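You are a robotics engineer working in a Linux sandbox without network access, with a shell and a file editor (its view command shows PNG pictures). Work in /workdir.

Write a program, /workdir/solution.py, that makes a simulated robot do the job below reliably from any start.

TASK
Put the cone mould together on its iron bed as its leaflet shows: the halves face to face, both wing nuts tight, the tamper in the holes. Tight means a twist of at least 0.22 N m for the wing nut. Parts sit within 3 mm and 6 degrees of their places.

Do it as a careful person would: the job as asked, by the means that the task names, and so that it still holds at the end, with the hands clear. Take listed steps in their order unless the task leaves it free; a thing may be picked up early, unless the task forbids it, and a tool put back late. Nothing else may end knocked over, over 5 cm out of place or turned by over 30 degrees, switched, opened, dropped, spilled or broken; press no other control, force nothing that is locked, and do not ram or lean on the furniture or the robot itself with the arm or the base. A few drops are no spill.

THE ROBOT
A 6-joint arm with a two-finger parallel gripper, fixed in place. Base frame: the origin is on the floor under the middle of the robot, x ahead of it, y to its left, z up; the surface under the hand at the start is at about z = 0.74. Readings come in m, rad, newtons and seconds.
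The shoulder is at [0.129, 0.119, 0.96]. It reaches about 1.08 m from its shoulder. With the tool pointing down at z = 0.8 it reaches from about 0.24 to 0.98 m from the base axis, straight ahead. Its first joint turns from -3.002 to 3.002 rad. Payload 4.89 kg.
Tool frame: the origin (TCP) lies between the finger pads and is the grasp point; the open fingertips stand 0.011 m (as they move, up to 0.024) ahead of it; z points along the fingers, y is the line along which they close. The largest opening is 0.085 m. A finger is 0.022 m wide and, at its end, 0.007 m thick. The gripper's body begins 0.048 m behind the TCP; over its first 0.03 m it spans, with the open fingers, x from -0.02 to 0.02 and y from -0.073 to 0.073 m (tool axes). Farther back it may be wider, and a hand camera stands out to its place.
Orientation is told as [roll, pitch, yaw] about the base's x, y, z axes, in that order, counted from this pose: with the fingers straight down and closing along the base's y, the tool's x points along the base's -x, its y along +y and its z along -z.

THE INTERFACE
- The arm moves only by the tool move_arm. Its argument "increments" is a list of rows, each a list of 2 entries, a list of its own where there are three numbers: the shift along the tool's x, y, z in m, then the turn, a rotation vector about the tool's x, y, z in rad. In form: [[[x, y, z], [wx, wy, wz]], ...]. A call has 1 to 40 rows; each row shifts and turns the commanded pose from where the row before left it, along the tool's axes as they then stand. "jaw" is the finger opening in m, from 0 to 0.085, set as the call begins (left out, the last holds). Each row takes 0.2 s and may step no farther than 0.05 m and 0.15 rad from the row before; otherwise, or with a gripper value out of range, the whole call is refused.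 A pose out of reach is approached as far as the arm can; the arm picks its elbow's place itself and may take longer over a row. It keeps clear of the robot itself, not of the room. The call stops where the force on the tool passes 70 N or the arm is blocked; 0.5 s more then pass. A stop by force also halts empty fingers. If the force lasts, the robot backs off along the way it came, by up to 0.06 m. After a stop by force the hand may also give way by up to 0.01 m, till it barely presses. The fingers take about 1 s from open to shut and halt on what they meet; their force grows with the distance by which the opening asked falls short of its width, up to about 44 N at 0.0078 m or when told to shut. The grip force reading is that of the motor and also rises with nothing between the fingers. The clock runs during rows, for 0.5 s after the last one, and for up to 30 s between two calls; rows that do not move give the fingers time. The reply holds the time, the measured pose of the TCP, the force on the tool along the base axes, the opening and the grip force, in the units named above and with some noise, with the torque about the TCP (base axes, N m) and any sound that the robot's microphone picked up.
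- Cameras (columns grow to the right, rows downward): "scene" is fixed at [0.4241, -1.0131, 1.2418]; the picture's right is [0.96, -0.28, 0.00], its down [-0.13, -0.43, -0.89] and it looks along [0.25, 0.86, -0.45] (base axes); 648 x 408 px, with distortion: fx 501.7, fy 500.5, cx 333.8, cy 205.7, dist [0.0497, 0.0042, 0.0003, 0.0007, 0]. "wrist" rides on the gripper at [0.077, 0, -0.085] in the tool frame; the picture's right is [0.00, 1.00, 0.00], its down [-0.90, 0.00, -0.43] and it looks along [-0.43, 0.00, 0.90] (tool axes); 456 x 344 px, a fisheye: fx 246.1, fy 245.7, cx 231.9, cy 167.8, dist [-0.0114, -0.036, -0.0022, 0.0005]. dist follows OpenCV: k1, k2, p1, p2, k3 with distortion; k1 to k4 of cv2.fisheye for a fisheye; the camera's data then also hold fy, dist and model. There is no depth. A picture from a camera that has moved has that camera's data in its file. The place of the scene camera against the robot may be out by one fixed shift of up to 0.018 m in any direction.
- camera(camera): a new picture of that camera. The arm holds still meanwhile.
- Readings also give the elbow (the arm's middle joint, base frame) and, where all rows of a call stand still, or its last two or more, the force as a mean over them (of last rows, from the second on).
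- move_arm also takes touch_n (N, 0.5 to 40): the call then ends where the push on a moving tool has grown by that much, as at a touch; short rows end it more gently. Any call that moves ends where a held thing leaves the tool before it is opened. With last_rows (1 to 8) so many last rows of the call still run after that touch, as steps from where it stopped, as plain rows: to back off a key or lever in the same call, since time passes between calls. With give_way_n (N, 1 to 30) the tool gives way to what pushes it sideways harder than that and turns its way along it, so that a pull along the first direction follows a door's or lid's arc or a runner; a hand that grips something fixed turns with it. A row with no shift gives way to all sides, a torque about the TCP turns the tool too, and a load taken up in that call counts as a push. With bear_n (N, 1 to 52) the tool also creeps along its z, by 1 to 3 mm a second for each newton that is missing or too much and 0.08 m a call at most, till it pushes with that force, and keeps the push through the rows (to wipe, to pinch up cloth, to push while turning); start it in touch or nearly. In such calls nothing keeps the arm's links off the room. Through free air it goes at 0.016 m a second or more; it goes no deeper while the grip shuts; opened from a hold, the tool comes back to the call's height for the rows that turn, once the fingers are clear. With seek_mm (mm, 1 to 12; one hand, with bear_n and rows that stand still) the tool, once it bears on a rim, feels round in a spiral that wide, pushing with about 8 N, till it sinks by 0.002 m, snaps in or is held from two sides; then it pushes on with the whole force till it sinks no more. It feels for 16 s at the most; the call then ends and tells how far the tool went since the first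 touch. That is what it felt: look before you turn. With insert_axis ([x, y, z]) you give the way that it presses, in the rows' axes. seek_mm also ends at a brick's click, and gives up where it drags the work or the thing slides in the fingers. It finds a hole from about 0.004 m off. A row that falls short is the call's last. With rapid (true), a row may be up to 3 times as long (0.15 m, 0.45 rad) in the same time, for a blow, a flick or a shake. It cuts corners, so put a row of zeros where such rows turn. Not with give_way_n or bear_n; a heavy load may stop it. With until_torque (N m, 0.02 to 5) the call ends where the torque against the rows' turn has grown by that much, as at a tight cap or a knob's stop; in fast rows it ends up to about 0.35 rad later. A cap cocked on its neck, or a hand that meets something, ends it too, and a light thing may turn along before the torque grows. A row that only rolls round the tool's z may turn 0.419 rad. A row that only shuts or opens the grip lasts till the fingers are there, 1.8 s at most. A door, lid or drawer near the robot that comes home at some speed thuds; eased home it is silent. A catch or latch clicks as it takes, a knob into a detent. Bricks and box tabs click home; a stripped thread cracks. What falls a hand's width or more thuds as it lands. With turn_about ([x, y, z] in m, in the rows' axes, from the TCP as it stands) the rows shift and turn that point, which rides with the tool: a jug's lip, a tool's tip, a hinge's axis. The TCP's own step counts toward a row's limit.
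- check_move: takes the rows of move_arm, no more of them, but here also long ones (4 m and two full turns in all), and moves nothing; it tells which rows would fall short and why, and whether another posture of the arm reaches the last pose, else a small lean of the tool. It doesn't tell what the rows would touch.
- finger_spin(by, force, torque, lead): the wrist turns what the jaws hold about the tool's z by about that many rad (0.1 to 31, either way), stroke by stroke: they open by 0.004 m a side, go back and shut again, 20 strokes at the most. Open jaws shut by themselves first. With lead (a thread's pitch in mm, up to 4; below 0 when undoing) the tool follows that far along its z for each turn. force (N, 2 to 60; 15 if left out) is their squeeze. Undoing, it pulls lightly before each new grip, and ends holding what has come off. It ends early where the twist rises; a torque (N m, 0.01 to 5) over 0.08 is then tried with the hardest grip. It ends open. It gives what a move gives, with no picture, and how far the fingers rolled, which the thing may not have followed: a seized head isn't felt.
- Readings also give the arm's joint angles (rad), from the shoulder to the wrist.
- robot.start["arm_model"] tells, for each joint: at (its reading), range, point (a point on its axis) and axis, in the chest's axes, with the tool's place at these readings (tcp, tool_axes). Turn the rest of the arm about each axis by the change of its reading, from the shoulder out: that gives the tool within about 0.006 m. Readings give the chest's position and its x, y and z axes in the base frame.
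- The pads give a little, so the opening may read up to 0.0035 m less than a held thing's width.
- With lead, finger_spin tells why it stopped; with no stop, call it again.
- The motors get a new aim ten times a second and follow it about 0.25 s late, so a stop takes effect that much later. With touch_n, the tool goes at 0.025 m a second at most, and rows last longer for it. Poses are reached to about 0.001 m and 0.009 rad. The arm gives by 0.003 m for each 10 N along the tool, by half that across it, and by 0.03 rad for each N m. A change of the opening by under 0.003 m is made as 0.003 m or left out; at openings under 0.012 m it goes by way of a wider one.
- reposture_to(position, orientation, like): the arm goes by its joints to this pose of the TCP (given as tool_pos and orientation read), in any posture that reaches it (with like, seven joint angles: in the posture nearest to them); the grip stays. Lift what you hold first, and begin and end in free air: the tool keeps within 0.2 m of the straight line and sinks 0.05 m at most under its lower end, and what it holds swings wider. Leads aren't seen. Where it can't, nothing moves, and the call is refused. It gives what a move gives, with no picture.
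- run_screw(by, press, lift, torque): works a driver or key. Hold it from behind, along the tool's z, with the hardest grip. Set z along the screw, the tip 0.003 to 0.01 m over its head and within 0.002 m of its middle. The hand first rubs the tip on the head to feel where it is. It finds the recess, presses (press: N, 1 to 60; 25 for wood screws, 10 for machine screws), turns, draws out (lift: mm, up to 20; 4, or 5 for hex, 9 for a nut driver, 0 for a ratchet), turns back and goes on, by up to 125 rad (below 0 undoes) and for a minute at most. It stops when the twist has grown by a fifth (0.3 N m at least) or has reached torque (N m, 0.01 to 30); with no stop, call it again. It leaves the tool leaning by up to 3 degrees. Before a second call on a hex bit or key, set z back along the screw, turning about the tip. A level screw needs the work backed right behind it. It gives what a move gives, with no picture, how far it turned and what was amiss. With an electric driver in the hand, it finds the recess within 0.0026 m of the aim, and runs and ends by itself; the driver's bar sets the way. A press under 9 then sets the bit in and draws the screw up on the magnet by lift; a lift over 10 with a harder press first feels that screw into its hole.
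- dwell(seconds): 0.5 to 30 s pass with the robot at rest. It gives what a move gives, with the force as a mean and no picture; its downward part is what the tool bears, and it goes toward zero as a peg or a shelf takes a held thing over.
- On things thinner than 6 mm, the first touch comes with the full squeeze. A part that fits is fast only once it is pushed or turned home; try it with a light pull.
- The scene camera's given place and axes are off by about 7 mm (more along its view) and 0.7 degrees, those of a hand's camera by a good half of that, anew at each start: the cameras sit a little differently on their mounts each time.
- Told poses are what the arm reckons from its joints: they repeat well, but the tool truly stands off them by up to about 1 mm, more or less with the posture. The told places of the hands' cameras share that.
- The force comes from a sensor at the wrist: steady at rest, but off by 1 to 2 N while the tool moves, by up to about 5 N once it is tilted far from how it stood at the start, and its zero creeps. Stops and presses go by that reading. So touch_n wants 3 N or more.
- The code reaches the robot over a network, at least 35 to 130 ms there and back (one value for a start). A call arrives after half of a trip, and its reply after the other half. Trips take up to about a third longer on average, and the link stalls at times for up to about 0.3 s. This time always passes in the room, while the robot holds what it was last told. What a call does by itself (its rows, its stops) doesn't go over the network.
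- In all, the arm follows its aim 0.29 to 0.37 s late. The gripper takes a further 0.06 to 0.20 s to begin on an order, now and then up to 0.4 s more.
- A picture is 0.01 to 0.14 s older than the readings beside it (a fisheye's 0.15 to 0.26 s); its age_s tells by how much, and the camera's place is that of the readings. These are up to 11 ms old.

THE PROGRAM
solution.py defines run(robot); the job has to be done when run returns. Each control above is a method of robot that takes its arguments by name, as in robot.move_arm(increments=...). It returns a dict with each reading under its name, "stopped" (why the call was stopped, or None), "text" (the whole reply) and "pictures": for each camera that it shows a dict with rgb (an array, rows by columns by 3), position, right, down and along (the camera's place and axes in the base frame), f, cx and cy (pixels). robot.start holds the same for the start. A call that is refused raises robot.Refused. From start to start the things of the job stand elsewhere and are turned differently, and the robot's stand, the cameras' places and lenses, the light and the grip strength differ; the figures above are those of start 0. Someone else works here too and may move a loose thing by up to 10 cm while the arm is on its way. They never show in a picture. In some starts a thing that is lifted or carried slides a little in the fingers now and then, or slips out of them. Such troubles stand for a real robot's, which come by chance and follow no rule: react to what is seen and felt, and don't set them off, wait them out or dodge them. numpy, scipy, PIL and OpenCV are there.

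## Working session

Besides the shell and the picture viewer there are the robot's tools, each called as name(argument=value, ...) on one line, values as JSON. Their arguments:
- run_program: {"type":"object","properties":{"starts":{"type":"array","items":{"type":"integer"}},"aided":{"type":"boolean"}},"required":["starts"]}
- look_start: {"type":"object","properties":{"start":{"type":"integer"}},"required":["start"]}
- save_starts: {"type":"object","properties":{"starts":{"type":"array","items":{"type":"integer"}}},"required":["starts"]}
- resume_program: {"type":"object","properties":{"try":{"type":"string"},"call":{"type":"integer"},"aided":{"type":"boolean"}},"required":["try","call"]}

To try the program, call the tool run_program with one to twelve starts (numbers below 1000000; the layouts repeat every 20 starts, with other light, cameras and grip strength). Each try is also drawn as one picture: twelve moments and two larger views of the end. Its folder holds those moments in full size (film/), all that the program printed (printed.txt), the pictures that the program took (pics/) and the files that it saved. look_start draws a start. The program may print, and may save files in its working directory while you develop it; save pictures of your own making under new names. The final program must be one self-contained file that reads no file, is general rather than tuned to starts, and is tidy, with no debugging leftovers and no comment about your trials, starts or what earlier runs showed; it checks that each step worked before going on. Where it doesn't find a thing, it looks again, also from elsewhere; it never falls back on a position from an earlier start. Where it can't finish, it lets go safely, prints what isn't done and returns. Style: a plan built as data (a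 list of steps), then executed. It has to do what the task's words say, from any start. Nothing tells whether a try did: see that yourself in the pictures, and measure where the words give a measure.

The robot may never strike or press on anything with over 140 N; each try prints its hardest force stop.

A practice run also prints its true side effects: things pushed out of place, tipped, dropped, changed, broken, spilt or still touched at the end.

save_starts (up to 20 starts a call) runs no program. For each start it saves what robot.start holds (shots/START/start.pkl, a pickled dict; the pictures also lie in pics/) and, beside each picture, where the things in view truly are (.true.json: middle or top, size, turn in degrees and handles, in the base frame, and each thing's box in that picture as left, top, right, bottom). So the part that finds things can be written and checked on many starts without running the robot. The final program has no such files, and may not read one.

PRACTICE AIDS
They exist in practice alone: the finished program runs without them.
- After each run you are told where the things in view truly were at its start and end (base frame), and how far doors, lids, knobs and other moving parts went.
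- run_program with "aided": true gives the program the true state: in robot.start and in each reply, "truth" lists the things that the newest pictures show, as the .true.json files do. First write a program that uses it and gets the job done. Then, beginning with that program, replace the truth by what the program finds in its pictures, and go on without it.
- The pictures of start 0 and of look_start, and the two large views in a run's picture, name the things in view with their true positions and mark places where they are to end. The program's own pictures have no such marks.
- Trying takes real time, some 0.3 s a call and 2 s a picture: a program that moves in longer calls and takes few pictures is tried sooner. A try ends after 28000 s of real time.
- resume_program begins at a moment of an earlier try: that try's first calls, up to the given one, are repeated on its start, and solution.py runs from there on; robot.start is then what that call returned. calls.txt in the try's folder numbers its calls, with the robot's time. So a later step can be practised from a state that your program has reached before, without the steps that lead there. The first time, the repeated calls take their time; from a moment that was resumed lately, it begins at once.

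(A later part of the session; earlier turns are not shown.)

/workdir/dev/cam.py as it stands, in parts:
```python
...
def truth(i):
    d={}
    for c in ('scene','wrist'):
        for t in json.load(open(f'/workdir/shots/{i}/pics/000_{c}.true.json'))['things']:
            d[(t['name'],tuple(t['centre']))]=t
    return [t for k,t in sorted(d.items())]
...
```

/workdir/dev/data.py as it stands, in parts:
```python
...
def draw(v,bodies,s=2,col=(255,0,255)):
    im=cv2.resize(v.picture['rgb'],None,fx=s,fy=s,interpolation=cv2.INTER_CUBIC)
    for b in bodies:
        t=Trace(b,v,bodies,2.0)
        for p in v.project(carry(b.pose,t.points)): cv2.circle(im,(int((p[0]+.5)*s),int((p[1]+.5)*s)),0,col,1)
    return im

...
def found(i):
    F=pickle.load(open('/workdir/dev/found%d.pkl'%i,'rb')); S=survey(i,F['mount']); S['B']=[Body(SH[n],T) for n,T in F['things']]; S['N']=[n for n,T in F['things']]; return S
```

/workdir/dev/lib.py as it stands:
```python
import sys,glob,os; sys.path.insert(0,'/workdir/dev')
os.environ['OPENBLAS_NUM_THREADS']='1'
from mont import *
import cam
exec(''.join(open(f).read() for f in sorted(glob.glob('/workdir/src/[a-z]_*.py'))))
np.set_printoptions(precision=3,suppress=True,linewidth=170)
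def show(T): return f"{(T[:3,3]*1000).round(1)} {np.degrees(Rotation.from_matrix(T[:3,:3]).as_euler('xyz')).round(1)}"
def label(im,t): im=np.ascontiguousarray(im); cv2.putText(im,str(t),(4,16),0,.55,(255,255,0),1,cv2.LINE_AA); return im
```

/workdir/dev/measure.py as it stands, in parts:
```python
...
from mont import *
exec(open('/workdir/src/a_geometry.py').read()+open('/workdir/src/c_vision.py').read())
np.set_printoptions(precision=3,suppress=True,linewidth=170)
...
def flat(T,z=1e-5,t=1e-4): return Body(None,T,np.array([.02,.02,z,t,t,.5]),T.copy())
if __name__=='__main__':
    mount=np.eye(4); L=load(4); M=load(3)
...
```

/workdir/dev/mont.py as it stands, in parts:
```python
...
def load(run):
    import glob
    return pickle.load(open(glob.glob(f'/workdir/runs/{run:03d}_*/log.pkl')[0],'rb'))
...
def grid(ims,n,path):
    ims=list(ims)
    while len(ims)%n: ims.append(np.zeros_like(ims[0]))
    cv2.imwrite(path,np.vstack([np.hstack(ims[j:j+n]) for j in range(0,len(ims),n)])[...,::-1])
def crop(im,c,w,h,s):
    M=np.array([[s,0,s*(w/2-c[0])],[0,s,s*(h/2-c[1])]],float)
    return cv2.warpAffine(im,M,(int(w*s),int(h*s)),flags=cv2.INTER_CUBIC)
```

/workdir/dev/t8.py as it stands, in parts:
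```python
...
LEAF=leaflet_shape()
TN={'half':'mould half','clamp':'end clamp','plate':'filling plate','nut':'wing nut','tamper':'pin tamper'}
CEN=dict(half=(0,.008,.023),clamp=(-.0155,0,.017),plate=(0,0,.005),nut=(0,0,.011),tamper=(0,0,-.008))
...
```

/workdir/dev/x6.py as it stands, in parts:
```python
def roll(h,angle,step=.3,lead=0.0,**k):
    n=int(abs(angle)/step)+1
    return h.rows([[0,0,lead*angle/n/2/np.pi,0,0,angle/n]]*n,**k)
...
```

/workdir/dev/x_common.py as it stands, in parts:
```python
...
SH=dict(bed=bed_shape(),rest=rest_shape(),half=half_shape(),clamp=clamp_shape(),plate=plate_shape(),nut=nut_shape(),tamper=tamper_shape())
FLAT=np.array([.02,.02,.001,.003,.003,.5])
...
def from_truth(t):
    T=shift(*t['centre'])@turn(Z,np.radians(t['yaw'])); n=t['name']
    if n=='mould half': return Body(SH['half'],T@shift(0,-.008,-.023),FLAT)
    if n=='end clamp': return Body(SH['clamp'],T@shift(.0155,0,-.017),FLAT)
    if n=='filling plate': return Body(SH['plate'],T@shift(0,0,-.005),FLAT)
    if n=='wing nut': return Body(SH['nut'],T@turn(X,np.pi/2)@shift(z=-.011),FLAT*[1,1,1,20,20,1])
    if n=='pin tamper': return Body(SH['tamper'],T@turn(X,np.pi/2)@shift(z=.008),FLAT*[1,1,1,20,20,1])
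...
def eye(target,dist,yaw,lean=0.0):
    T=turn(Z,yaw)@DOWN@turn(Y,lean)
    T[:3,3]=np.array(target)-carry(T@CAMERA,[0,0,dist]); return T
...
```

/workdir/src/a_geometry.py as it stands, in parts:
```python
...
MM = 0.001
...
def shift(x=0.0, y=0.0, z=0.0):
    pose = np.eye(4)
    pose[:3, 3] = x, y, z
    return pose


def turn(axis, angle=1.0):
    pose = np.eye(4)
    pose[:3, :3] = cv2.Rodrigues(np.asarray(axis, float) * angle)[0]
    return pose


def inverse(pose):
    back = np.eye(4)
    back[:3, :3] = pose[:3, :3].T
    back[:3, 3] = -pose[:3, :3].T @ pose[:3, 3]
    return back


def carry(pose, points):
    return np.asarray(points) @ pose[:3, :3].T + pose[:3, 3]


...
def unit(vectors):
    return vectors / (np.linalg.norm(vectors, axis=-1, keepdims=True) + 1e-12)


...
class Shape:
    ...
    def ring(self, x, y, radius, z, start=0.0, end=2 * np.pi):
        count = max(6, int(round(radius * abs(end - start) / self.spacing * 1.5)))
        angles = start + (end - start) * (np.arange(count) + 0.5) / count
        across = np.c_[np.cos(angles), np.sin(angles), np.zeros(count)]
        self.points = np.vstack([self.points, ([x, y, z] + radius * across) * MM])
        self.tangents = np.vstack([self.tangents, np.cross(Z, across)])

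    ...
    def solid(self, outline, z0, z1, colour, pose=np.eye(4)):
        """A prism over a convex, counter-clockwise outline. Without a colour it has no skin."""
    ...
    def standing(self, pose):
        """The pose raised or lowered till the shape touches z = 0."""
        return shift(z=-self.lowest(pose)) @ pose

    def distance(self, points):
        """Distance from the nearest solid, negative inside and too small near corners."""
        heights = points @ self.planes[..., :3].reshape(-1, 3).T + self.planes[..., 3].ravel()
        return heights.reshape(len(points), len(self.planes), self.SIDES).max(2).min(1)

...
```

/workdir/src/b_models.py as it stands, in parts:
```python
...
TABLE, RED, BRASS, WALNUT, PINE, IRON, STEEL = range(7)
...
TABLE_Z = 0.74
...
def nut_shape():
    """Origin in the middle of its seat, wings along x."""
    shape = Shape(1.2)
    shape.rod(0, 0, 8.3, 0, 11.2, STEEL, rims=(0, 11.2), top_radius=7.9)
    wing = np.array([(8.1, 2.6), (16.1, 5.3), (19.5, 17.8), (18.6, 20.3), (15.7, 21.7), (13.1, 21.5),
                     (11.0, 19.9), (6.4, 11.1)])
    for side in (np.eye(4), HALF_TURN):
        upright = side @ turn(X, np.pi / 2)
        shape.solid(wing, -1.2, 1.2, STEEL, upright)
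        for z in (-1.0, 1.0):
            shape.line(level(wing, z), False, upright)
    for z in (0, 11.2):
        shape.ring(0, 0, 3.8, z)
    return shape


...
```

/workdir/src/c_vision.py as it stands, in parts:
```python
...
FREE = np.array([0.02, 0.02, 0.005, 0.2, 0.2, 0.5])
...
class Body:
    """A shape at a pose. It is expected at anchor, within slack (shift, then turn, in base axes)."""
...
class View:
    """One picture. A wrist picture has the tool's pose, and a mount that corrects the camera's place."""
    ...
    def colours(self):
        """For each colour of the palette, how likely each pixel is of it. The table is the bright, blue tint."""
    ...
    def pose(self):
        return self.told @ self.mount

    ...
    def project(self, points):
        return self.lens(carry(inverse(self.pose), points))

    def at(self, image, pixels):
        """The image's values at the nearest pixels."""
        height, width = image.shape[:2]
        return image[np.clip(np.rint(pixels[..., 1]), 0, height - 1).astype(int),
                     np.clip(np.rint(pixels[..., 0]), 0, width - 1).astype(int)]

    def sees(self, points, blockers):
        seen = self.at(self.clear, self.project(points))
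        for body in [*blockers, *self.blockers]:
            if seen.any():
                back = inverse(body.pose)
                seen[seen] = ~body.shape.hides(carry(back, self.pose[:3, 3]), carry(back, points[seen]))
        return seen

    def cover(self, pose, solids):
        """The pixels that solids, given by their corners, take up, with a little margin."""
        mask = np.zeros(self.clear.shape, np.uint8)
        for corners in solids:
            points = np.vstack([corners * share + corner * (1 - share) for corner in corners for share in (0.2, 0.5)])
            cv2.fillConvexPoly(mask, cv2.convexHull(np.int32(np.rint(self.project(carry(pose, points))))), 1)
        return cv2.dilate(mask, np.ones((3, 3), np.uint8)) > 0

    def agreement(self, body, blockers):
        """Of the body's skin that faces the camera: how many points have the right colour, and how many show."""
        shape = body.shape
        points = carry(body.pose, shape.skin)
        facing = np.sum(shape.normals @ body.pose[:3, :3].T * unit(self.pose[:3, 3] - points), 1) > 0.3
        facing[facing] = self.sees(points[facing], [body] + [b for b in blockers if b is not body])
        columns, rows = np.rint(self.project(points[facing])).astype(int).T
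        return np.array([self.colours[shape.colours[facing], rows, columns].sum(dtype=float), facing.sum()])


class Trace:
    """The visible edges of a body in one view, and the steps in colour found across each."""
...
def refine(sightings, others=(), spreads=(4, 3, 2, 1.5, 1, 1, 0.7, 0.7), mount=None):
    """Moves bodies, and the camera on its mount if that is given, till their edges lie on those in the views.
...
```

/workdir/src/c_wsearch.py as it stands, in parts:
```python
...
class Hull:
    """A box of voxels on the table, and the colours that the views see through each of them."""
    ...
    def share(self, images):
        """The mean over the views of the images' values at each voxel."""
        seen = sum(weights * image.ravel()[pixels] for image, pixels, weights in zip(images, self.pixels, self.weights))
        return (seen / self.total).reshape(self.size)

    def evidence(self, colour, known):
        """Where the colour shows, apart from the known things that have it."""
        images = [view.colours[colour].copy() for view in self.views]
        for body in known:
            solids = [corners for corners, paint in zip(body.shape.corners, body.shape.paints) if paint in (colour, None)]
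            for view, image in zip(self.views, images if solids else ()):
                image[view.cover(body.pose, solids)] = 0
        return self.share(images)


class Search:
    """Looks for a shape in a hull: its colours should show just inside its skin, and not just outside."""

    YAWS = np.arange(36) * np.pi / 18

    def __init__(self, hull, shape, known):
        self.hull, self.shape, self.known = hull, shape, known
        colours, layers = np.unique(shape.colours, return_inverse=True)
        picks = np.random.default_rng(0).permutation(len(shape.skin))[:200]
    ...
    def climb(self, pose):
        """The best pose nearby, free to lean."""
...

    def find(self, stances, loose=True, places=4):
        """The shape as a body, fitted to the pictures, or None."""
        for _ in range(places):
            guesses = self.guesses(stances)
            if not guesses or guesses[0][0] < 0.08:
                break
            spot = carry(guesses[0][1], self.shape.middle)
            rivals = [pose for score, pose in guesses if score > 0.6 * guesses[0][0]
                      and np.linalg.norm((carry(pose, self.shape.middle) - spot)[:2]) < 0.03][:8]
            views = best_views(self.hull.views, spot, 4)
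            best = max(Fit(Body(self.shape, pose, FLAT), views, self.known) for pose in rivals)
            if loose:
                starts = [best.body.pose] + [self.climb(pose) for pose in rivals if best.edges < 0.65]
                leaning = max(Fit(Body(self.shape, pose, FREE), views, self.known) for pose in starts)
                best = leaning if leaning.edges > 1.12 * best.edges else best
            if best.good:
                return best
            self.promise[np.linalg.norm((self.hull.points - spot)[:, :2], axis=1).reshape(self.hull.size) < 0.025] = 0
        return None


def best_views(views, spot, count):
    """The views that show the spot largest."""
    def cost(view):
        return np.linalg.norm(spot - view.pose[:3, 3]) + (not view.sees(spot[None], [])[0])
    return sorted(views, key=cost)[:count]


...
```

View /workdir/v/a.png

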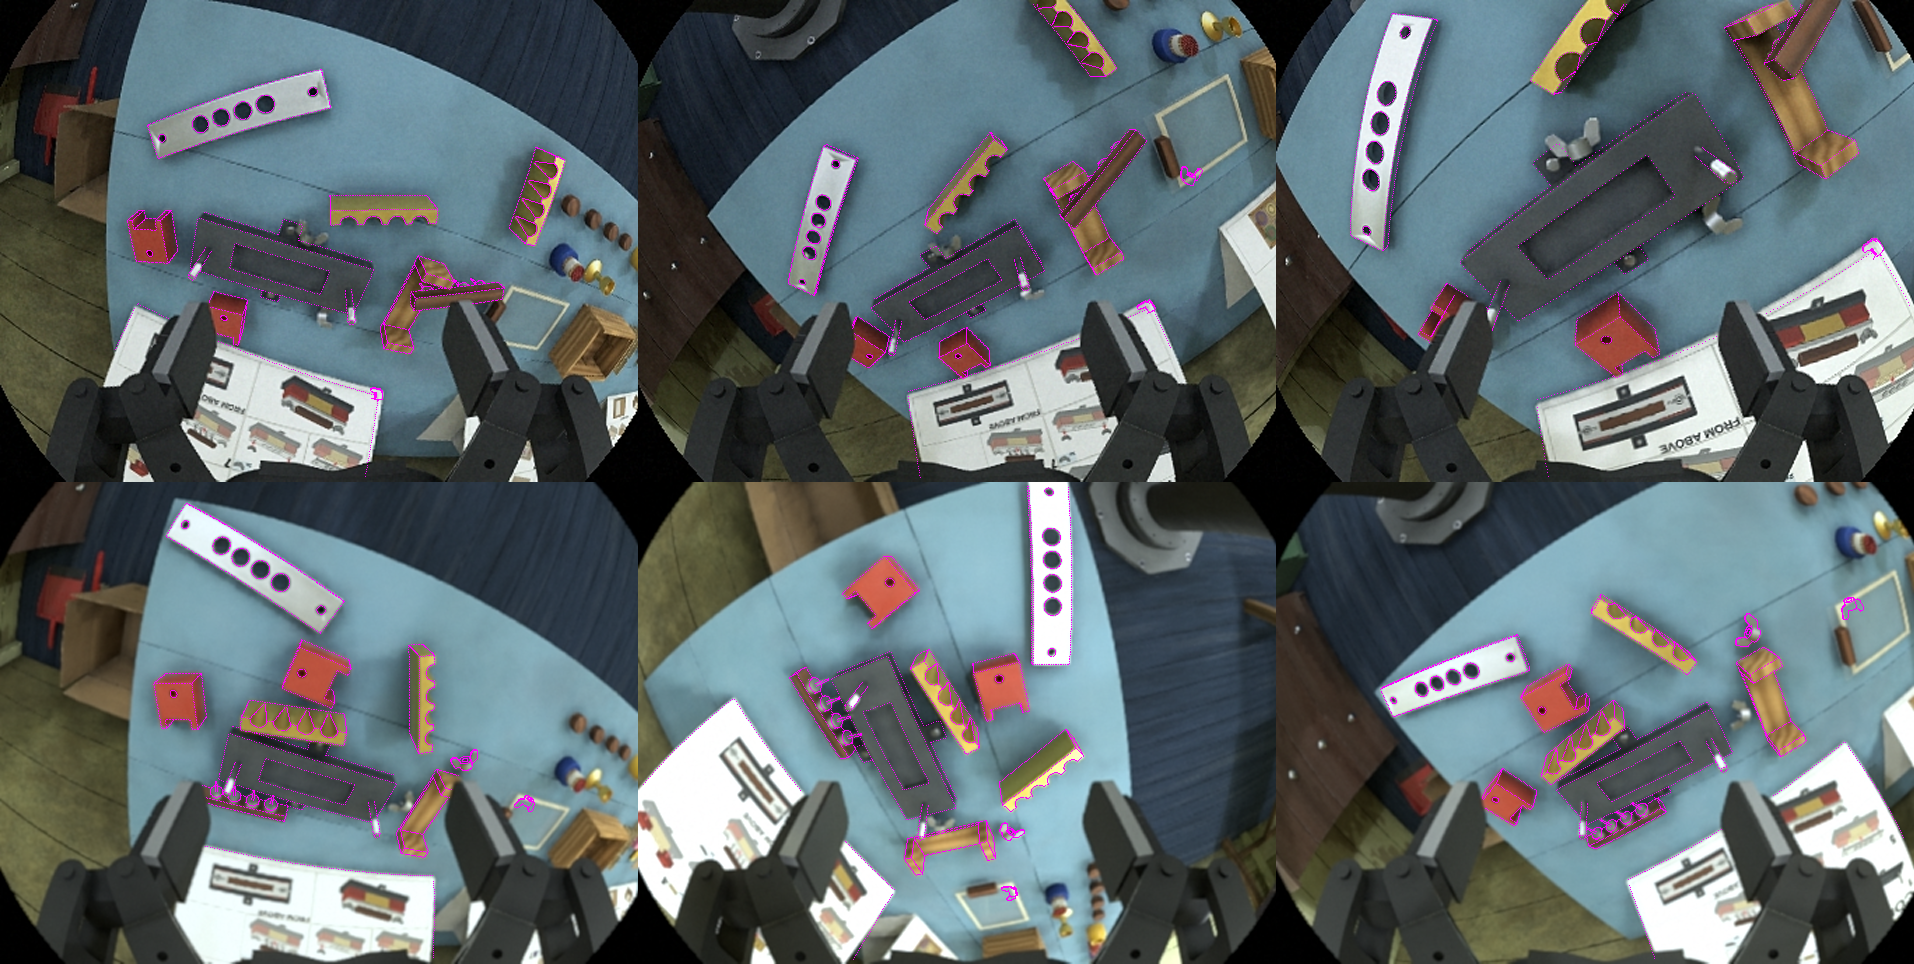

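```bash
cd /workdir/dev; export OPENBLAS_NUM_THREADS=1
cat > t9.py <<'EOF'
from data import *
def zoom(v,b,s=7,w=64,others=()):
    c=v.project(carry(b.pose,b.shape.middle)); im=crop(v.picture['rgb'],c,w,w,s); im2=im.copy()
    t=Trace(b,v,list(others),2.0)
    for p in (v.project(carry(b.pose,t.points))-c+w/2)*s: cv2.circle(im2,(int(round(p[0])),int(round(p[1]))),1,(255,0,255),-1)
    return im,im2
if __name__=='__main__':
    L=load(8); print([(i,e['tag']) for i,e in enumerate(L)])
    print(open(glob.glob('/workdir/runs/008_*/printed.txt')[0]).read()[-1800:][:900])
    print([t for t in cam.truth(0) if t['name']=='wing nut'][0])
    S=found(0); ims=[]
    views=[View(e['picture'],e['tool'],e['opening'],e['mount']) for e in L if e['tool'] is not None]; tags=[e['tag'] for e in L if e['tool'] is not None]
    t=[t for t in cam.truth(0) if t['name']=='wing nut' and t['centre'][0]>.7][0]
    k=tags.index('lean'); b=from_truth(t); b.slack=FREE; vs=views[k-1:k+1]; print(refine({b:vs}).values(),show(b.pose))
    for v in vs: ims+=zoom(v,b,5,90)
    k=len(tags)-1; b=Body(SH['nut'],shift(.639,-.420,.74)@turn(Z,np.radians(89)),FLAT)
    L=load(9); e=L[0]; vs=[views[k],View(e['picture'],e['tool'],e['opening'],e['mount'])]; print(refine({b:vs}).values(),show(b.pose))
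    for v in vs: ims+=zoom(v,b,5,90)
    grid(ims,4,'/workdir/v/a.png')
EOF
python t9.py
```

```text
[(0, 'regard'), (1, 'hover'), (2, 'settled'), (3, 'down'), (4, 'down'), (5, 'placed'), (6, 'regard'), (7, 'lean'), (8, 'at'), (9, 'shut'), (10, 'shut'), (11, 'hover'), (12, 'touch'), (13, 'open'), (14, 'regard')]
 commanded pose now lies on the row's line, as far along as the tool got []
[ 0.09 -0.65  0.39  4.44 -1.12  0.75] [-0.2  0.   0.1]
dict_values([np.float64(0.8285121348604855)]) [-0.74  0.03 60.85] [ 0.   -0.06 -0.03]
plan 28 0.015913804136099684 40.0 1 1.5707963267948966
regard [np.float64(0.6379001708103488)] [ 732.99 -501.87  747.51] [ 88.18   0.54 -52.77] [  0.32  -0.64  -0.49 -11.93  30.99 -13.36]
dict_values([np.float64(0.750804312454649)]) [ 0.48  0.6   0.73 -1.57 -4.8   2.21]
at t 269.4 [ 710.9 -518.4  764.6] [-0.007, 0.843, -2.496] F [-2.4 -1.4  0. ] T [0.02, -0.21, -0.01] w 0.0503 g 0.0 None []
shut t 271.1 [ 710.8 -518.4  764.7] [-0.007, 0.843, -2.496] F [-2.8 -1.6 -0.1] T [0.08, -0.26, -0.02] w 0.0388 g 44.2 None ['mean force: [-2.55, -1.5, 0.0]']
dict_values([np.float64(0.5937125646331974)]) [ -0.4   -0.17   0.47 -22.28 -12.19  -5.33]
touch t 286.3 [ 623.8 -419.4  769. ] [-0.
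{'name': 'wing nut', 'centre': [0.677, -0.409, 0.748], 'size': [0.039, 0.017, 0.022], 'yaw': 125.0, 'tilt': 90, 'foot_top_z': [0.74, 0.757], 'box': [87, 176, 102, 191]}
dict_values([(np.float64(211.05187623114588), np.float64(302.94305474831685))]) [ 733.46 -501.42  748.78] [ 88.7    0.98 -52.8 ]
dict_values([(np.float64(126.81521028630695), np.float64(333.6220954054603))]) [ 639.23 -420.27  740.  ] [-0.    0.   89.48]
```

View /workdir/v/a.png

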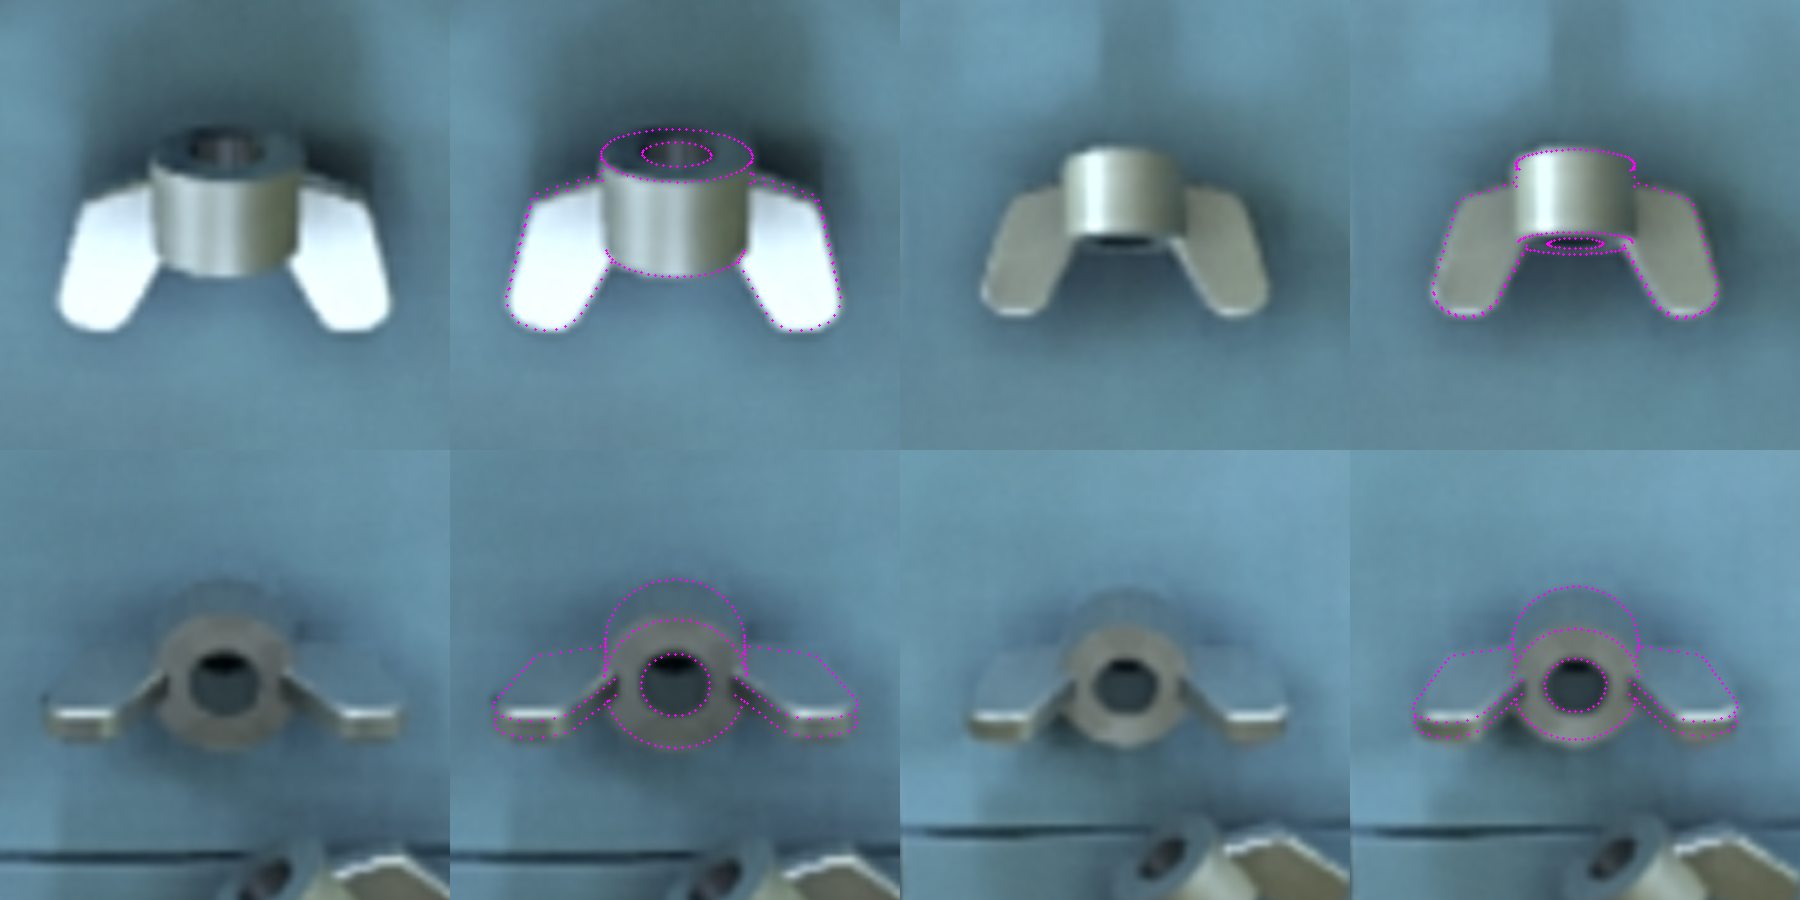

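```bash
cd /workdir; export OPENBLAS_NUM_THREADS=1
python - <<'EOF'
p='src/b_models.py'; s=open(p).read()
s=s.replace("shape.solid(wing, -1.2, 1.2, STEEL, upright)","shape.solid(wing, -1.6, 1.6, STEEL, upright)").replace("for z in (-1.0, 1.0):","for z in (-1.5, 1.5):").replace("shape.ring(0, 0, 3.8, z)","shape.ring(0, 0, 4.0, z)")
open(p,'w').write(s)
p='src/c_vision.py'; s=open(p).read()
s=s.replace('''        """Of the body's skin that faces the camera: how many points have the right colour, and how many show."""
        shape = body.shape
        points = carry(body.pose, shape.skin)
        facing = np.sum(shape.normals @ body.pose[:3, :3].T * unit(self.pose[:3, 3] - points), 1) > 0.3
        facing[facing] = self.sees(points[facing], [body] + [b for b in blockers if b is not body])
        columns, rows = np.rint(self.project(points[facing])).astype(int).T
        return np.array([self.colours[shape.colours[facing], rows, columns].sum(dtype=float), facing.sum()])
''','''        """How many points of the body's skin have the right colour, and how many show.

        Steel mirrors the table unless it faces up, and looks like iron in the shade."""
        shape = body.shape
        points, normals = carry(body.pose, shape.skin), shape.normals @ body.pose[:3, :3].T
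        shown = np.sum(normals * unit(self.pose[:3, 3] - points), 1) > 0.3
        shown &= (shape.colours != STEEL) | (normals[:, 2] > 0.5)
        shown[shown] = self.sees(points[shown], [body] + [b for b in blockers if b is not body])
        seen = self.at(self.colours.transpose(1, 2, 0), self.project(points[shown])).astype(float)
        seen[:, STEEL] += seen[:, IRON]
        return np.array([seen[np.arange(len(seen)), shape.colours[shown]].sum(), len(seen)])
''')
open(p,'w').write(s)
p='src/c_wsearch.py'; s=open(p).read()
a=s.index("    def evidence(self"); b=s.index("class Search:")
s=s[:a]+'''    def evidence(self, colour, known):
        """Where the colour shows, apart from the known things that have it."""
        images = []
        for view in self.views:
            image = view.colours[colour].copy()
            shade = view.colours[IRON] * (colour == STEEL)
            for body in known:
                alike = [corners for corners, paint in zip(body.shape.corners, body.shape.paints) if paint in (colour, None)]
                image[view.cover(body.pose, alike)] = 0
                shade[view.cover(body.pose, body.shape.corners * (colour == STEEL))] = 0
            images.append(image + shade)
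        return self.share(images)


'''+s[b:]
a=s.index("    def find(self"); b=s.index("def best_views")
s=s[:a]+'''    def find(self, stances, loose=True, places=5):
        """The best fit of the shape to the pictures, if any is good."""
        fits = []
        while len(fits) < places and not any(fit.good and fit.edges > 0.62 for fit in fits):
            guesses = self.guesses(stances)
            if not guesses or guesses[0][0] < 0.08:
                break
            spot = carry(guesses[0][1], self.shape.middle)
            rivals = [pose for score, pose in guesses if score > 0.6 * guesses[0][0]
                      and np.linalg.norm((carry(pose, self.shape.middle) - spot)[:2]) < 0.03][:8]
            views, spreads = best_views(self.hull.views, spot, 4, self.known), spreads_from(self.hull.step * 800)
            best = max(Fit(Body(self.shape, pose, FLAT), views, self.known, spreads) for pose in rivals)
            if loose:
                starts = [best.body.pose] + [self.climb(pose) for pose in rivals[:4] if best.edges < 0.62]
                leaning = max(Fit(Body(self.shape, pose, FREE), views, self.known, spreads) for pose in starts)
                best = leaning if leaning.edges > 1.12 * best.edges else best
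            fits.append(best)
            self.promise[np.linalg.norm((self.hull.points - spot)[:, :2], axis=1).reshape(self.hull.size) < 0.025] = 0
        return max((fit for fit in fits if fit.good), key=lambda fit: fit.edges, default=None)


def spreads_from(widest):
    """How far off (px) an edge may be, round by round of a fit."""
    return [*np.geomspace(widest, 0.7, int(3 + 2.5 * np.log(widest))), 0.7]


def best_views(views, spot, count, blockers):
    """The views that show the spot largest."""
    def cost(view):
        return np.linalg.norm(spot - view.pose[:3, 3]) + (not view.sees(spot[None], blockers)[0])
    return sorted(views, key=cost)[:count]


class Fit:
    """A body fitted to views, with the shares of its edges and of its colour that show where they should."""

    def __init__(self, body, views, others, spreads):
        self.body = body
        hits, sought = refine({body: views}, others, spreads)[body]
        right, shown = sum(view.agreement(body, others) for view in views)
        self.edges, self.colour, self.merit = hits / sought, right / (shown + 3), hits - 0.35 * sought
        skin = carry(body.pose, body.shape.skin)
        sunk = min([skin[:, 2].min() - TABLE_Z] + [other.shape.distance(carry(inverse(other.pose), skin)).min()
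                                                   for other in others if other is not body])
        self.good = self.edges > 0.3 and self.colour > 0.5 and sunk > -4 * MM

    def __lt__(self, other):
        return (self.good, self.merit) < (other.good, other.merit)
'''
open(p,'w').write(s)
p='src/c_vision.py'; s=open(p).read()
s=s.replace("points = np.vstack([corners * share + corner * (1 - share) for corner in corners for share in (0.2, 0.5)])","points = np.vstack([corners] + [(corners + np.roll(corners, by, 0)) / 2 for by in (1, len(corners) // 2)])")
open(p,'w').write(s)
EOF
cd dev; (python t8.py 0,2,4,6,8,10,12,14,16,18 > /tmp/a0 2>&1 & python t8.py 1,3,5,7,9,11,13,15,17,19 > /tmp/a1 2>&1; wait); sort -n /tmp/a0 /tmp/a1 | sed 's/scene.*off//; s/ 0\./ ./g; s/-0d/0d/g; s/ 0d//g; s/mm//g; s/  */ /g; s/ | /|/g'
```

```text
 ~~~~~~^^^^^^^^^^^^^^
 ~~~~~~^^^^^^^^^^^^^^
 f=Search(H,LEAF,known).find([I],False,1)
 f=Search(H,LEAF,known).find([I],False,1)
 File "/workdir/dev/t8.py", line 23, in <module>
 File "/workdir/dev/t8.py", line 23, in <module>
 File "<string>", line 662, in evidence
 File "<string>", line 662, in evidence
 File "<string>", line 680, in __init__
 File "<string>", line 680, in __init__
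Traceback (most recent call last):
Traceback (most recent call last):
TypeError: can't multiply sequence by non-int of type 'numpy.bool'
TypeError: can't multiply sequence by non-int of type 'numpy.bool'
```

```bash
cd /workdir; export OPENBLAS_NUM_THREADS=1
python - <<'EOF'
p='src/c_wsearch.py'; s=open(p).read()
a=s.index("        images = []\n"); b=s.index("class Search:")
s=s[:a]+'''        images = [view.colours[colour].copy() for view in self.views]
        for view, image in zip(self.views, images):
            shade = view.colours[IRON].copy() if colour == STEEL else None
            for body in known:
                solids, paints = body.shape.corners, body.shape.paints
                image[view.cover(body.pose, [s for s, paint in zip(solids, paints) if paint in (colour, None)])] = 0
                if shade is not None:
                    shade[view.cover(body.pose, solids)] = 0
            image += 0 if shade is None else shade
        return self.share(images)


'''+s[b:]
open(p,'w').write(s)
EOF
cd dev; cat > det.sh <<'EOF'
export OPENBLAS_NUM_THREADS=1; cd /workdir/dev
(python t8.py ${1:-0,2,4,6,8,10,12,14,16,18} > /tmp/a0 2>&1 & python t8.py ${2:-1,3,5,7,9,11,13,15,17,19} > /tmp/a1 2>&1; wait); sort -n /tmp/a0 /tmp/a1 | sed 's/scene.*off//; s/ 0\./ ./g; s/-0d/0d/g; s/ 0d//g; s/mm//g; s/  */ /g; s/ | /|/g'
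EOF
bash det.sh
```

```text
0 18|bed .61 q .64 pads .90|leaf .31 .98 [-35. 157.] 1|rest .74 .88|half .80 .91 .3|half .71 .93 .1|clamp .77 .91 .4|clamp .70 .90 .4|plate .84 .99 .6|tamper .66 .89 .5|nut .63 .98 .9 -1d|nut .70 .99 .6 1d t 19
1 18|bed .60 q .64 pads .87|leaf .89 .98 [-70. 154.] 1|rest .68 .91|half .82 .92 .6|half .73 .92 .4|clamp .79 .90 1.2|clamp .68 .90 1.2|plate .73 .91 .2|tamper .69 .90 L 1.0|nut .69 .98 .6|nut .58 .96 L 1.5 -2d t 30
2 32|bed .61 q .56 pads .74|leaf .90 .98 [ 73. -173.] -173|rest .74 .85|half .74 .88 .8|half .76 .88 .4|clamp .69 .93 .3|clamp .67 .83 .6|plate .83 .99 .5|tamper .50 .85 L .6 -1d|nut .71 .99 .7|nut .64 .76 .4 t 25
3 9|bed .57 q .60 pads .80|leaf .90 .98 [ 46. -185.] 180|rest .72 .85|half .75 .95 .8|half .71 .87 .7|clamp .75 .84 1.4|clamp .65 .91 1.5 1d|plate .84 .99 .9|tamper .56 .87 L 1.2|nut .58 .96 1.0 -2d|nut .53 .93 L .8 t 41
4 12|bed .61 q .60 pads .85|leaf .37 .98 [ 113. -149.] -177|rest .72 .91|half .79 .92 .2|half .80 .90 .8|clamp .76 .94 .7|clamp .59 .77 L .5|plate .69 .83 .8|tamper .55 .90 L .4|nut .63 .96 .3|nut .72 .94 .5 t 36
5 26|bed .58 q .60 pads .90|leaf .34 .98 [ 20. -189.] 171|rest .63 .90|half .80 .83 .4|half .75 .88 .9|clamp .70 .92 .9|clamp .67 .88 1.2|plate .83 .99 .7|tamper .62 .89 1.3|nut .61 .98 1.1|nut .51 .90 L 2.7 -4d t 28
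6 21|bed .59 q .59 pads .86|leaf .35 .98 [ -6. -199.] -179|rest .62 .86|half .79 .78 .5|half .66 .85 .2|clamp .73 .91 .2|clamp .76 .91 .3|plate .85 .99 .2|tamper .59 .77 1.1|nut .78 .99 .2|nut .60 .98 .4 t 33
7 13|bed .60 q .64 pads .92|leaf .35 .98 [ 5. -188.] -171|rest .73 .88|half .85 .89 .4|half .82 .92 .4|clamp .72 .90 .3|clamp .74 .81 .6|plate .84 .99 .6|tamper .71 .84 L 1.4|nut .72 .98 .2|nut .37 .67 L 348.1 4d t 23
8 24|bed .58 q .57 pads .84|leaf .32 .98 [ 53. -167.] -172|leaf .58 .67 [ 479. -144.] -180|rest .73 .88|half .77 .92 .9|half .78 .80 .5|clamp .73 .91 .2|clamp .67 .87 .7|plate .80 .99 .3 1d|tamper .70 .86 .5|nut .74 .99 .3|nut .66 .98 .5 t 15
9 9|bed .59 q .55 pads .80|leaf .91 .98 [ -7. 188.] -1|rest .63 .85|half .78 .88 .5|half .70 .86 .6|clamp .63 .91 .7|clamp .69 .84 .2|plate .89 .99 1.0|tamper .64 .80 .7|nut .67 .98 .9|nut .56 .98 .5 t 21
10 40|bed .61 q .61 pads .84|leaf .37 .98 [ 8. -191.] -179|rest .69 .86|half .79 .93 .3|half .89 .86 .1|clamp .79 .88 .7|clamp .71 .91 .5|plate .89 .99 .3|tamper .73 .89 L .7|nut .70 .98 .4|nut .58 .97 L 1.6 -1d t 23
11 24|bed .62 q .60 pads .81|leaf .36 .98 [ 15. -174.] -180|rest .70 .85|half .77 .85 .2 1d|half .78 .92 1.0|clamp .73 .92 .5|clamp .70 .85 .4|plate .94 .99 1.2|tamper .71 .87 .4|nut .62 .97 .8|nut .55 .96 L .5 -1d t 21
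12 13|bed .60 q .58 pads .91|leaf .36 .98 [ -0. 135.] -1|rest .53 .63|half .76 .87 .9|half .82 .89 .6|clamp .72 .93 .3 1d|clamp .75 .89 .3 -1d|plate .74 .99 .7|tamper .67 .75 L 1.2|nut .66 .98 1.1|nut .73 .99 L 1.4 t 19
13 29|bed .61 q .55 pads .80|leaf .88 .98 [ 66. -181.] -178|rest .66 .89|half .71 .92 .3|half .65 .92 .8|clamp .65 .90 1.4 -1d|clamp .63 .80 2.1|plate .88 .99 2.0|tamper .56 .88 1.1|nut .60 .98 1.7 -1d|nut .52 .98 .4 1d t 37
14 23|bed .60 q .62 pads .92|leaf .41 .98 [ 24. -182.] 171|leaf .30 .60 [ 463. -146.] 180|rest .63 .75|half .81 .89 .5|half .73 .92 .7|clamp .78 .91 .5 1d|clamp .75 .91 .1|plate .84 .97 .2|tamper .68 .88 L 1.1|nut .66 .92 .6 1d|nut .71 .99 .5 t 23
15 36|bed .62 q .64 pads .88|leaf .51 .98 [-56. 172.] 2|rest .77 .90|half .77 .87 1.3|half .67 .93 .9|clamp .77 .91 .1|clamp .70 .86 .3|plate .89 .99 .7|tamper .58 .89 .7|nut .63 .99 .6|nut .53 .97 .4 -2d t 31
16 26|bed .58 q .60 pads .90|leaf .87 .97 [ -18. -141.] -177|rest .69 .85|half .84 .87 .8|half .82 .90 1.8|clamp .74 .93 .6|clamp .66 .90 1.3|plate .81 .99 .7|tamper .70 .85 1.6|nut .71 .97 1.6 1d|nut .53 .95 2.1 t 22
17 24|bed .60 q .63 pads .89|leaf .84 .98 [ 50. -177.] -176|rest .65 .87|half .82 .76 .7|half .77 .93 .7|clamp .74 .92 .3|clamp .72 .77 1.4|plate .93 .99 .6 -1d|tamper .66 .86 1.5|nut .70 .97 .9 1d|nut .74 .98 1.3 t 13
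18 51|bed .62 q .61 pads .89|leaf .40 .98 [ 61. -181.] 171|rest .71 .87|half .78 .89 .8|half .75 .89 .6|clamp .68 .89 .7|clamp .74 .89 .5|plate .87 .99 .6|tamper .60 .84 1.3|nut .70 .98 .3 1d|nut .67 .98 1.2 t 26
19 18|bed .58 q .64 pads .89|leaf .88 .97 [ 6. -162.] -180|rest .68 .88|half .83 .93 .4|half .76 .87 1.0|clamp .69 .91 .9|clamp .71 .92 1.4|plate .85 .99 1.2|tamper .57 .79 1.5|nut .61 .98 1.1 1d|nut .57 .87 .7 1d t 39
```

```bash
cd /workdir/dev; export OPENBLAS_NUM_THREADS=1
cat > t6.py <<'EOF'
from data import *
for i in range(20):
    S=found(i); L=S['B'][1]; t=[t for t in S['things'] if t['name']=='mould leaflet'][0]
    print(i,carry(inverse(L.pose),t['centre'])*1000,t['size'],end='; ')
ims=[]
S=found(7); ims+=[draw(S['V'][k],S['B'],1.4) for k in (0,1,4,5,6,10)]
grid(ims,3,'/workdir/v/a.png')
EOF
python t6.py
```

```text
0 [ -1.79  90.21 133.  ] [0.42, 0.193, 0.265]; 1 [  1.21  93.72 133.  ] [0.42, 0.193, 0.265]; 2 [  0.51  94.69 133.  ] [0.42, 0.193, 0.265]; 3 [  0.56  94.87 133.  ] [0.42, 0.193, 0.265]; 4 [ -2.44  90.88 133.  ] [0.42, 0.193, 0.265]; 5 [  7.42  87.28 133.  ] [0.42, 0.193, 0.265]; 6 [ -2.35  87.47 133.  ] [0.42, 0.193, 0.265]; 7 [ -2.19  87.35 133.  ] [0.42, 0.193, 0.265]; 8 [ -0.58  89.97 133.  ] [0.42, 0.193, 0.265]; 9 [  0.02  94.87 133.  ] [0.42, 0.193, 0.265]; 10 [ -2.68  86.75 133.  ] [0.42, 0.193, 0.265]; 11 [ -2.42  88.05 133.  ] [0.42, 0.193, 0.265]; 12 [  3.47  87.49 133.  ] [0.42, 0.193, 0.265]; 13 [ -0.72  95.16 133.  ] [0.42, 0.193, 0.265]; 14 [  6.51  85.3  133.  ] [0.42, 0.193, 0.265]; 15 [ -0.46  93.8  133.  ] [0.42, 0.193, 0.265]; 16 [  1.81  94.56 133.  ] [0.42, 0.193, 0.265]; 17 [ -0.94  94.21 133.  ] [0.42, 0.193, 0.265]; 18 [  7.2   89.33 133.  ] [0.42, 0.193, 0.265]; 19 [  0.53  93.7  133.  ] [0.42, 0.193, 0.265]; 
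```

View /workdir/v/a.png

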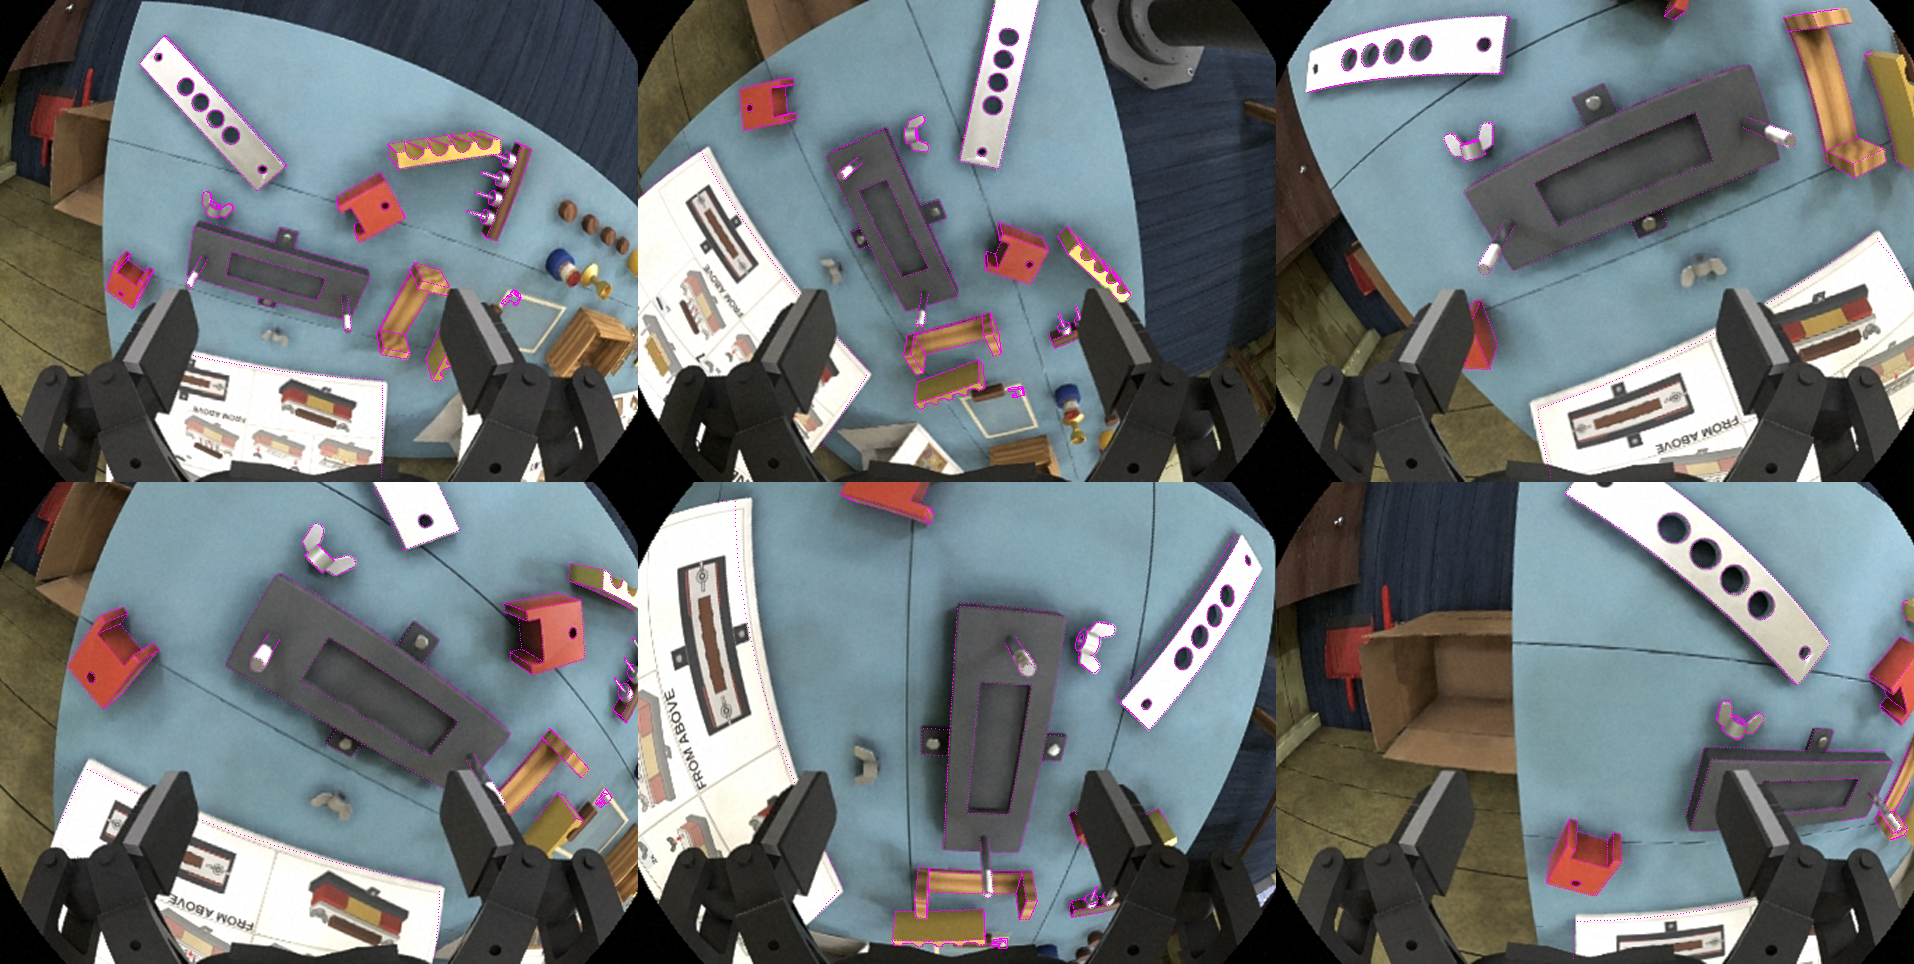

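```bash
cd /workdir/dev; export OPENBLAS_NUM_THREADS=1
cat > t6.py <<'EOF'
from data import *
S=found(7); bed=S['B'][0]; known=S['B'][:-1]
H=Hull(S['V'],bed.pose,(-.38,-.32),(.38,.32,.07),.004); s=Search(H,SH['nut'],known); ST=[SH['nut'].standing(turn(X,np.pi/2)),np.eye(4)]
E=s.evidence[0,s.margin:-s.margin,s.margin:-s.margin,s.margin+2]
cv2.imwrite('/workdir/v/a.png',cv2.resize(np.uint8(np.dstack([E*255,E*255,np.maximum(E*255,H.top*60)]).clip(0,255)).transpose(1,0,2)[::-1],None,fx=4,fy=4,interpolation=cv2.INTER_NEAREST))
for k in range(10):
    g=s.guesses(ST); spot=carry(g[0][1],s.shape.middle); vs=best_views(H.views,spot,4,known)
    f=Fit(Body(s.shape,g[0][1],FLAT),vs,known,spreads_from(3.2)); print(round(g[0][0],2),carry(inverse(bed.pose),spot)*1000,round(f.edges,2),round(f.colour,2),f.good)
    s.promise[np.linalg.norm((H.points - spot)[:, :2], axis=1).reshape(H.size) < 0.025] = 0
EOF
python t6.py
```

```text
0.63 [  28.  -104.     8.6] 0.27 0.82 False
0.58 [336.   56.    7.9] 0.28 0.71 False
0.58 [ 368.  -260.     8.6] 0.18 0.93 False
0.57 [ 372.  -164.     8.6] 0.3 0.79 True
0.56 [ 372.  -220.     8.6] 0.16 0.92 False
0.54 [ 372.  -192.     8.6] 0.19 0.84 False
0.52 [356.  -36.    8.6] 0.24 0.77 False
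0.51 [312.   40.    7.9] 0.29 0.57 False
0.45 [364.   56.    7.9] 0.22 0.63 False
0.45 [ 364.  -312.     7.9] 0.27 0.73 False
```

View /workdir/v/a.png

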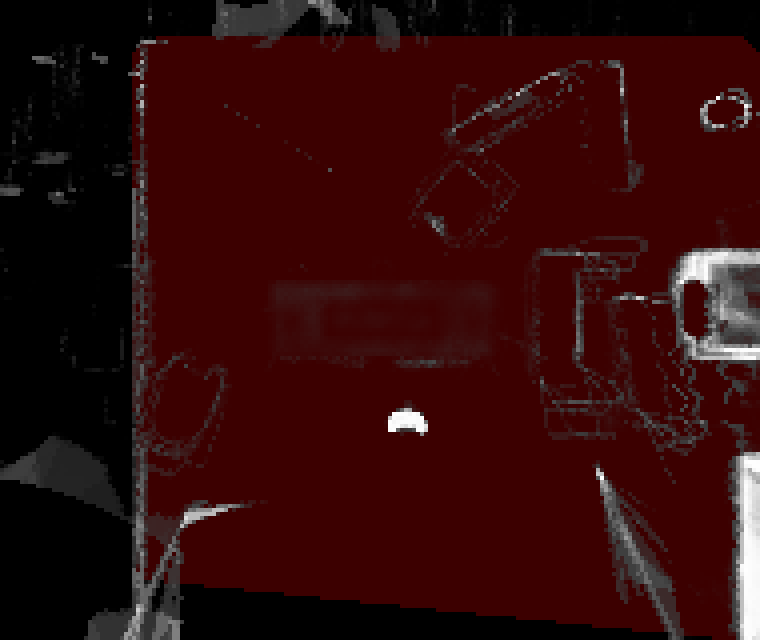

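```bash
cd /workdir/dev; export OPENBLAS_NUM_THREADS=1
cat > t6.py <<'EOF'
from t9 import *
S=found(7); bed=S['B'][0]; known=S['B'][:-1]
H=Hull(S['V'],bed.pose,(-.1,-.15),(.1,.0,.07),.004); s=Search(H,SH['nut'],known); ST=[SH['nut'].standing(turn(X,np.pi/2)),np.eye(4)]
g=s.guesses(ST); spot=carry(g[0][1],s.shape.middle); vs=best_views(H.views,spot,4,known)
for sc,p in g[:8]:
    f=Fit(Body(s.shape,p,FLAT),vs,known,spreads_from(3.2)); print(round(sc,2),show(p),show(f.body.pose),round(f.edges,2),round(f.colour,2),f.good)
t=[t for t in S['things'] if t['name']=='wing nut' and t['centre'][0]>.5][0]; b=from_truth(t); print(show(b.pose)); b.slack=FLAT
f=Fit(b,vs,known,spreads_from(2)); print(show(f.body.pose),f.edges)
ims=[zoom(v,b,7,50) for v in vs]; grid([i[0] for i in ims]+[i[1] for i in ims],4,'/workdir/v/a.png')
EOF
python t6.py
```

```text
0.64 [518.1 786.2 747.9] [ 90.   0. 125.] [516.47 784.33 747.9 ] [ 90.    0.  122.1] 0.34 0.91 True
0.64 [525.15 785.48 740.  ] [ -0.   0. 145.] [524.6  784.95 740.  ] [ -0.   0. 144.] 0.3 0.91 False
0.61 [525.15 785.48 740.  ] [  0.  -0. -35.] [524.59 784.96 740.  ] [  0.    -0.   -35.93] 0.3 0.91 False
0.61 [525.15 785.48 740.  ] [ -0.   0. 125.] [524.44 785.04 740.  ] [ -0.     0.   130.01] 0.31 0.89 True
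0.61 [522.32 788.31 740.  ] [  0.   0. -65.] [522.45 787.26 740.  ] [  0.    0.  -67.1] 0.28 0.89 False
0.53 [519.49 796.8  740.  ] [   0.    0. -105.] [519.71 797.74 740.  ] [   0.      0.   -106.83] 0.21 0.81 False
0.47 [524.43 803.84 747.9 ] [ 90.  -0. -35.] [525.   803.25 747.9 ] [ 90.    -0.   -35.73] 0.2 0.54 False
0.47 [524.4  794.05 747.9 ] [90. -0.  5.] [523.18 792.94 747.9 ] [90.   -0.   11.16] 0.22 0.63 False
[516.83 779.64 748.  ] [ 90.   0. 132.]
[517.28 780.17 748.  ] [ 90.   -0.  132.3] 0.6251747347927511
```

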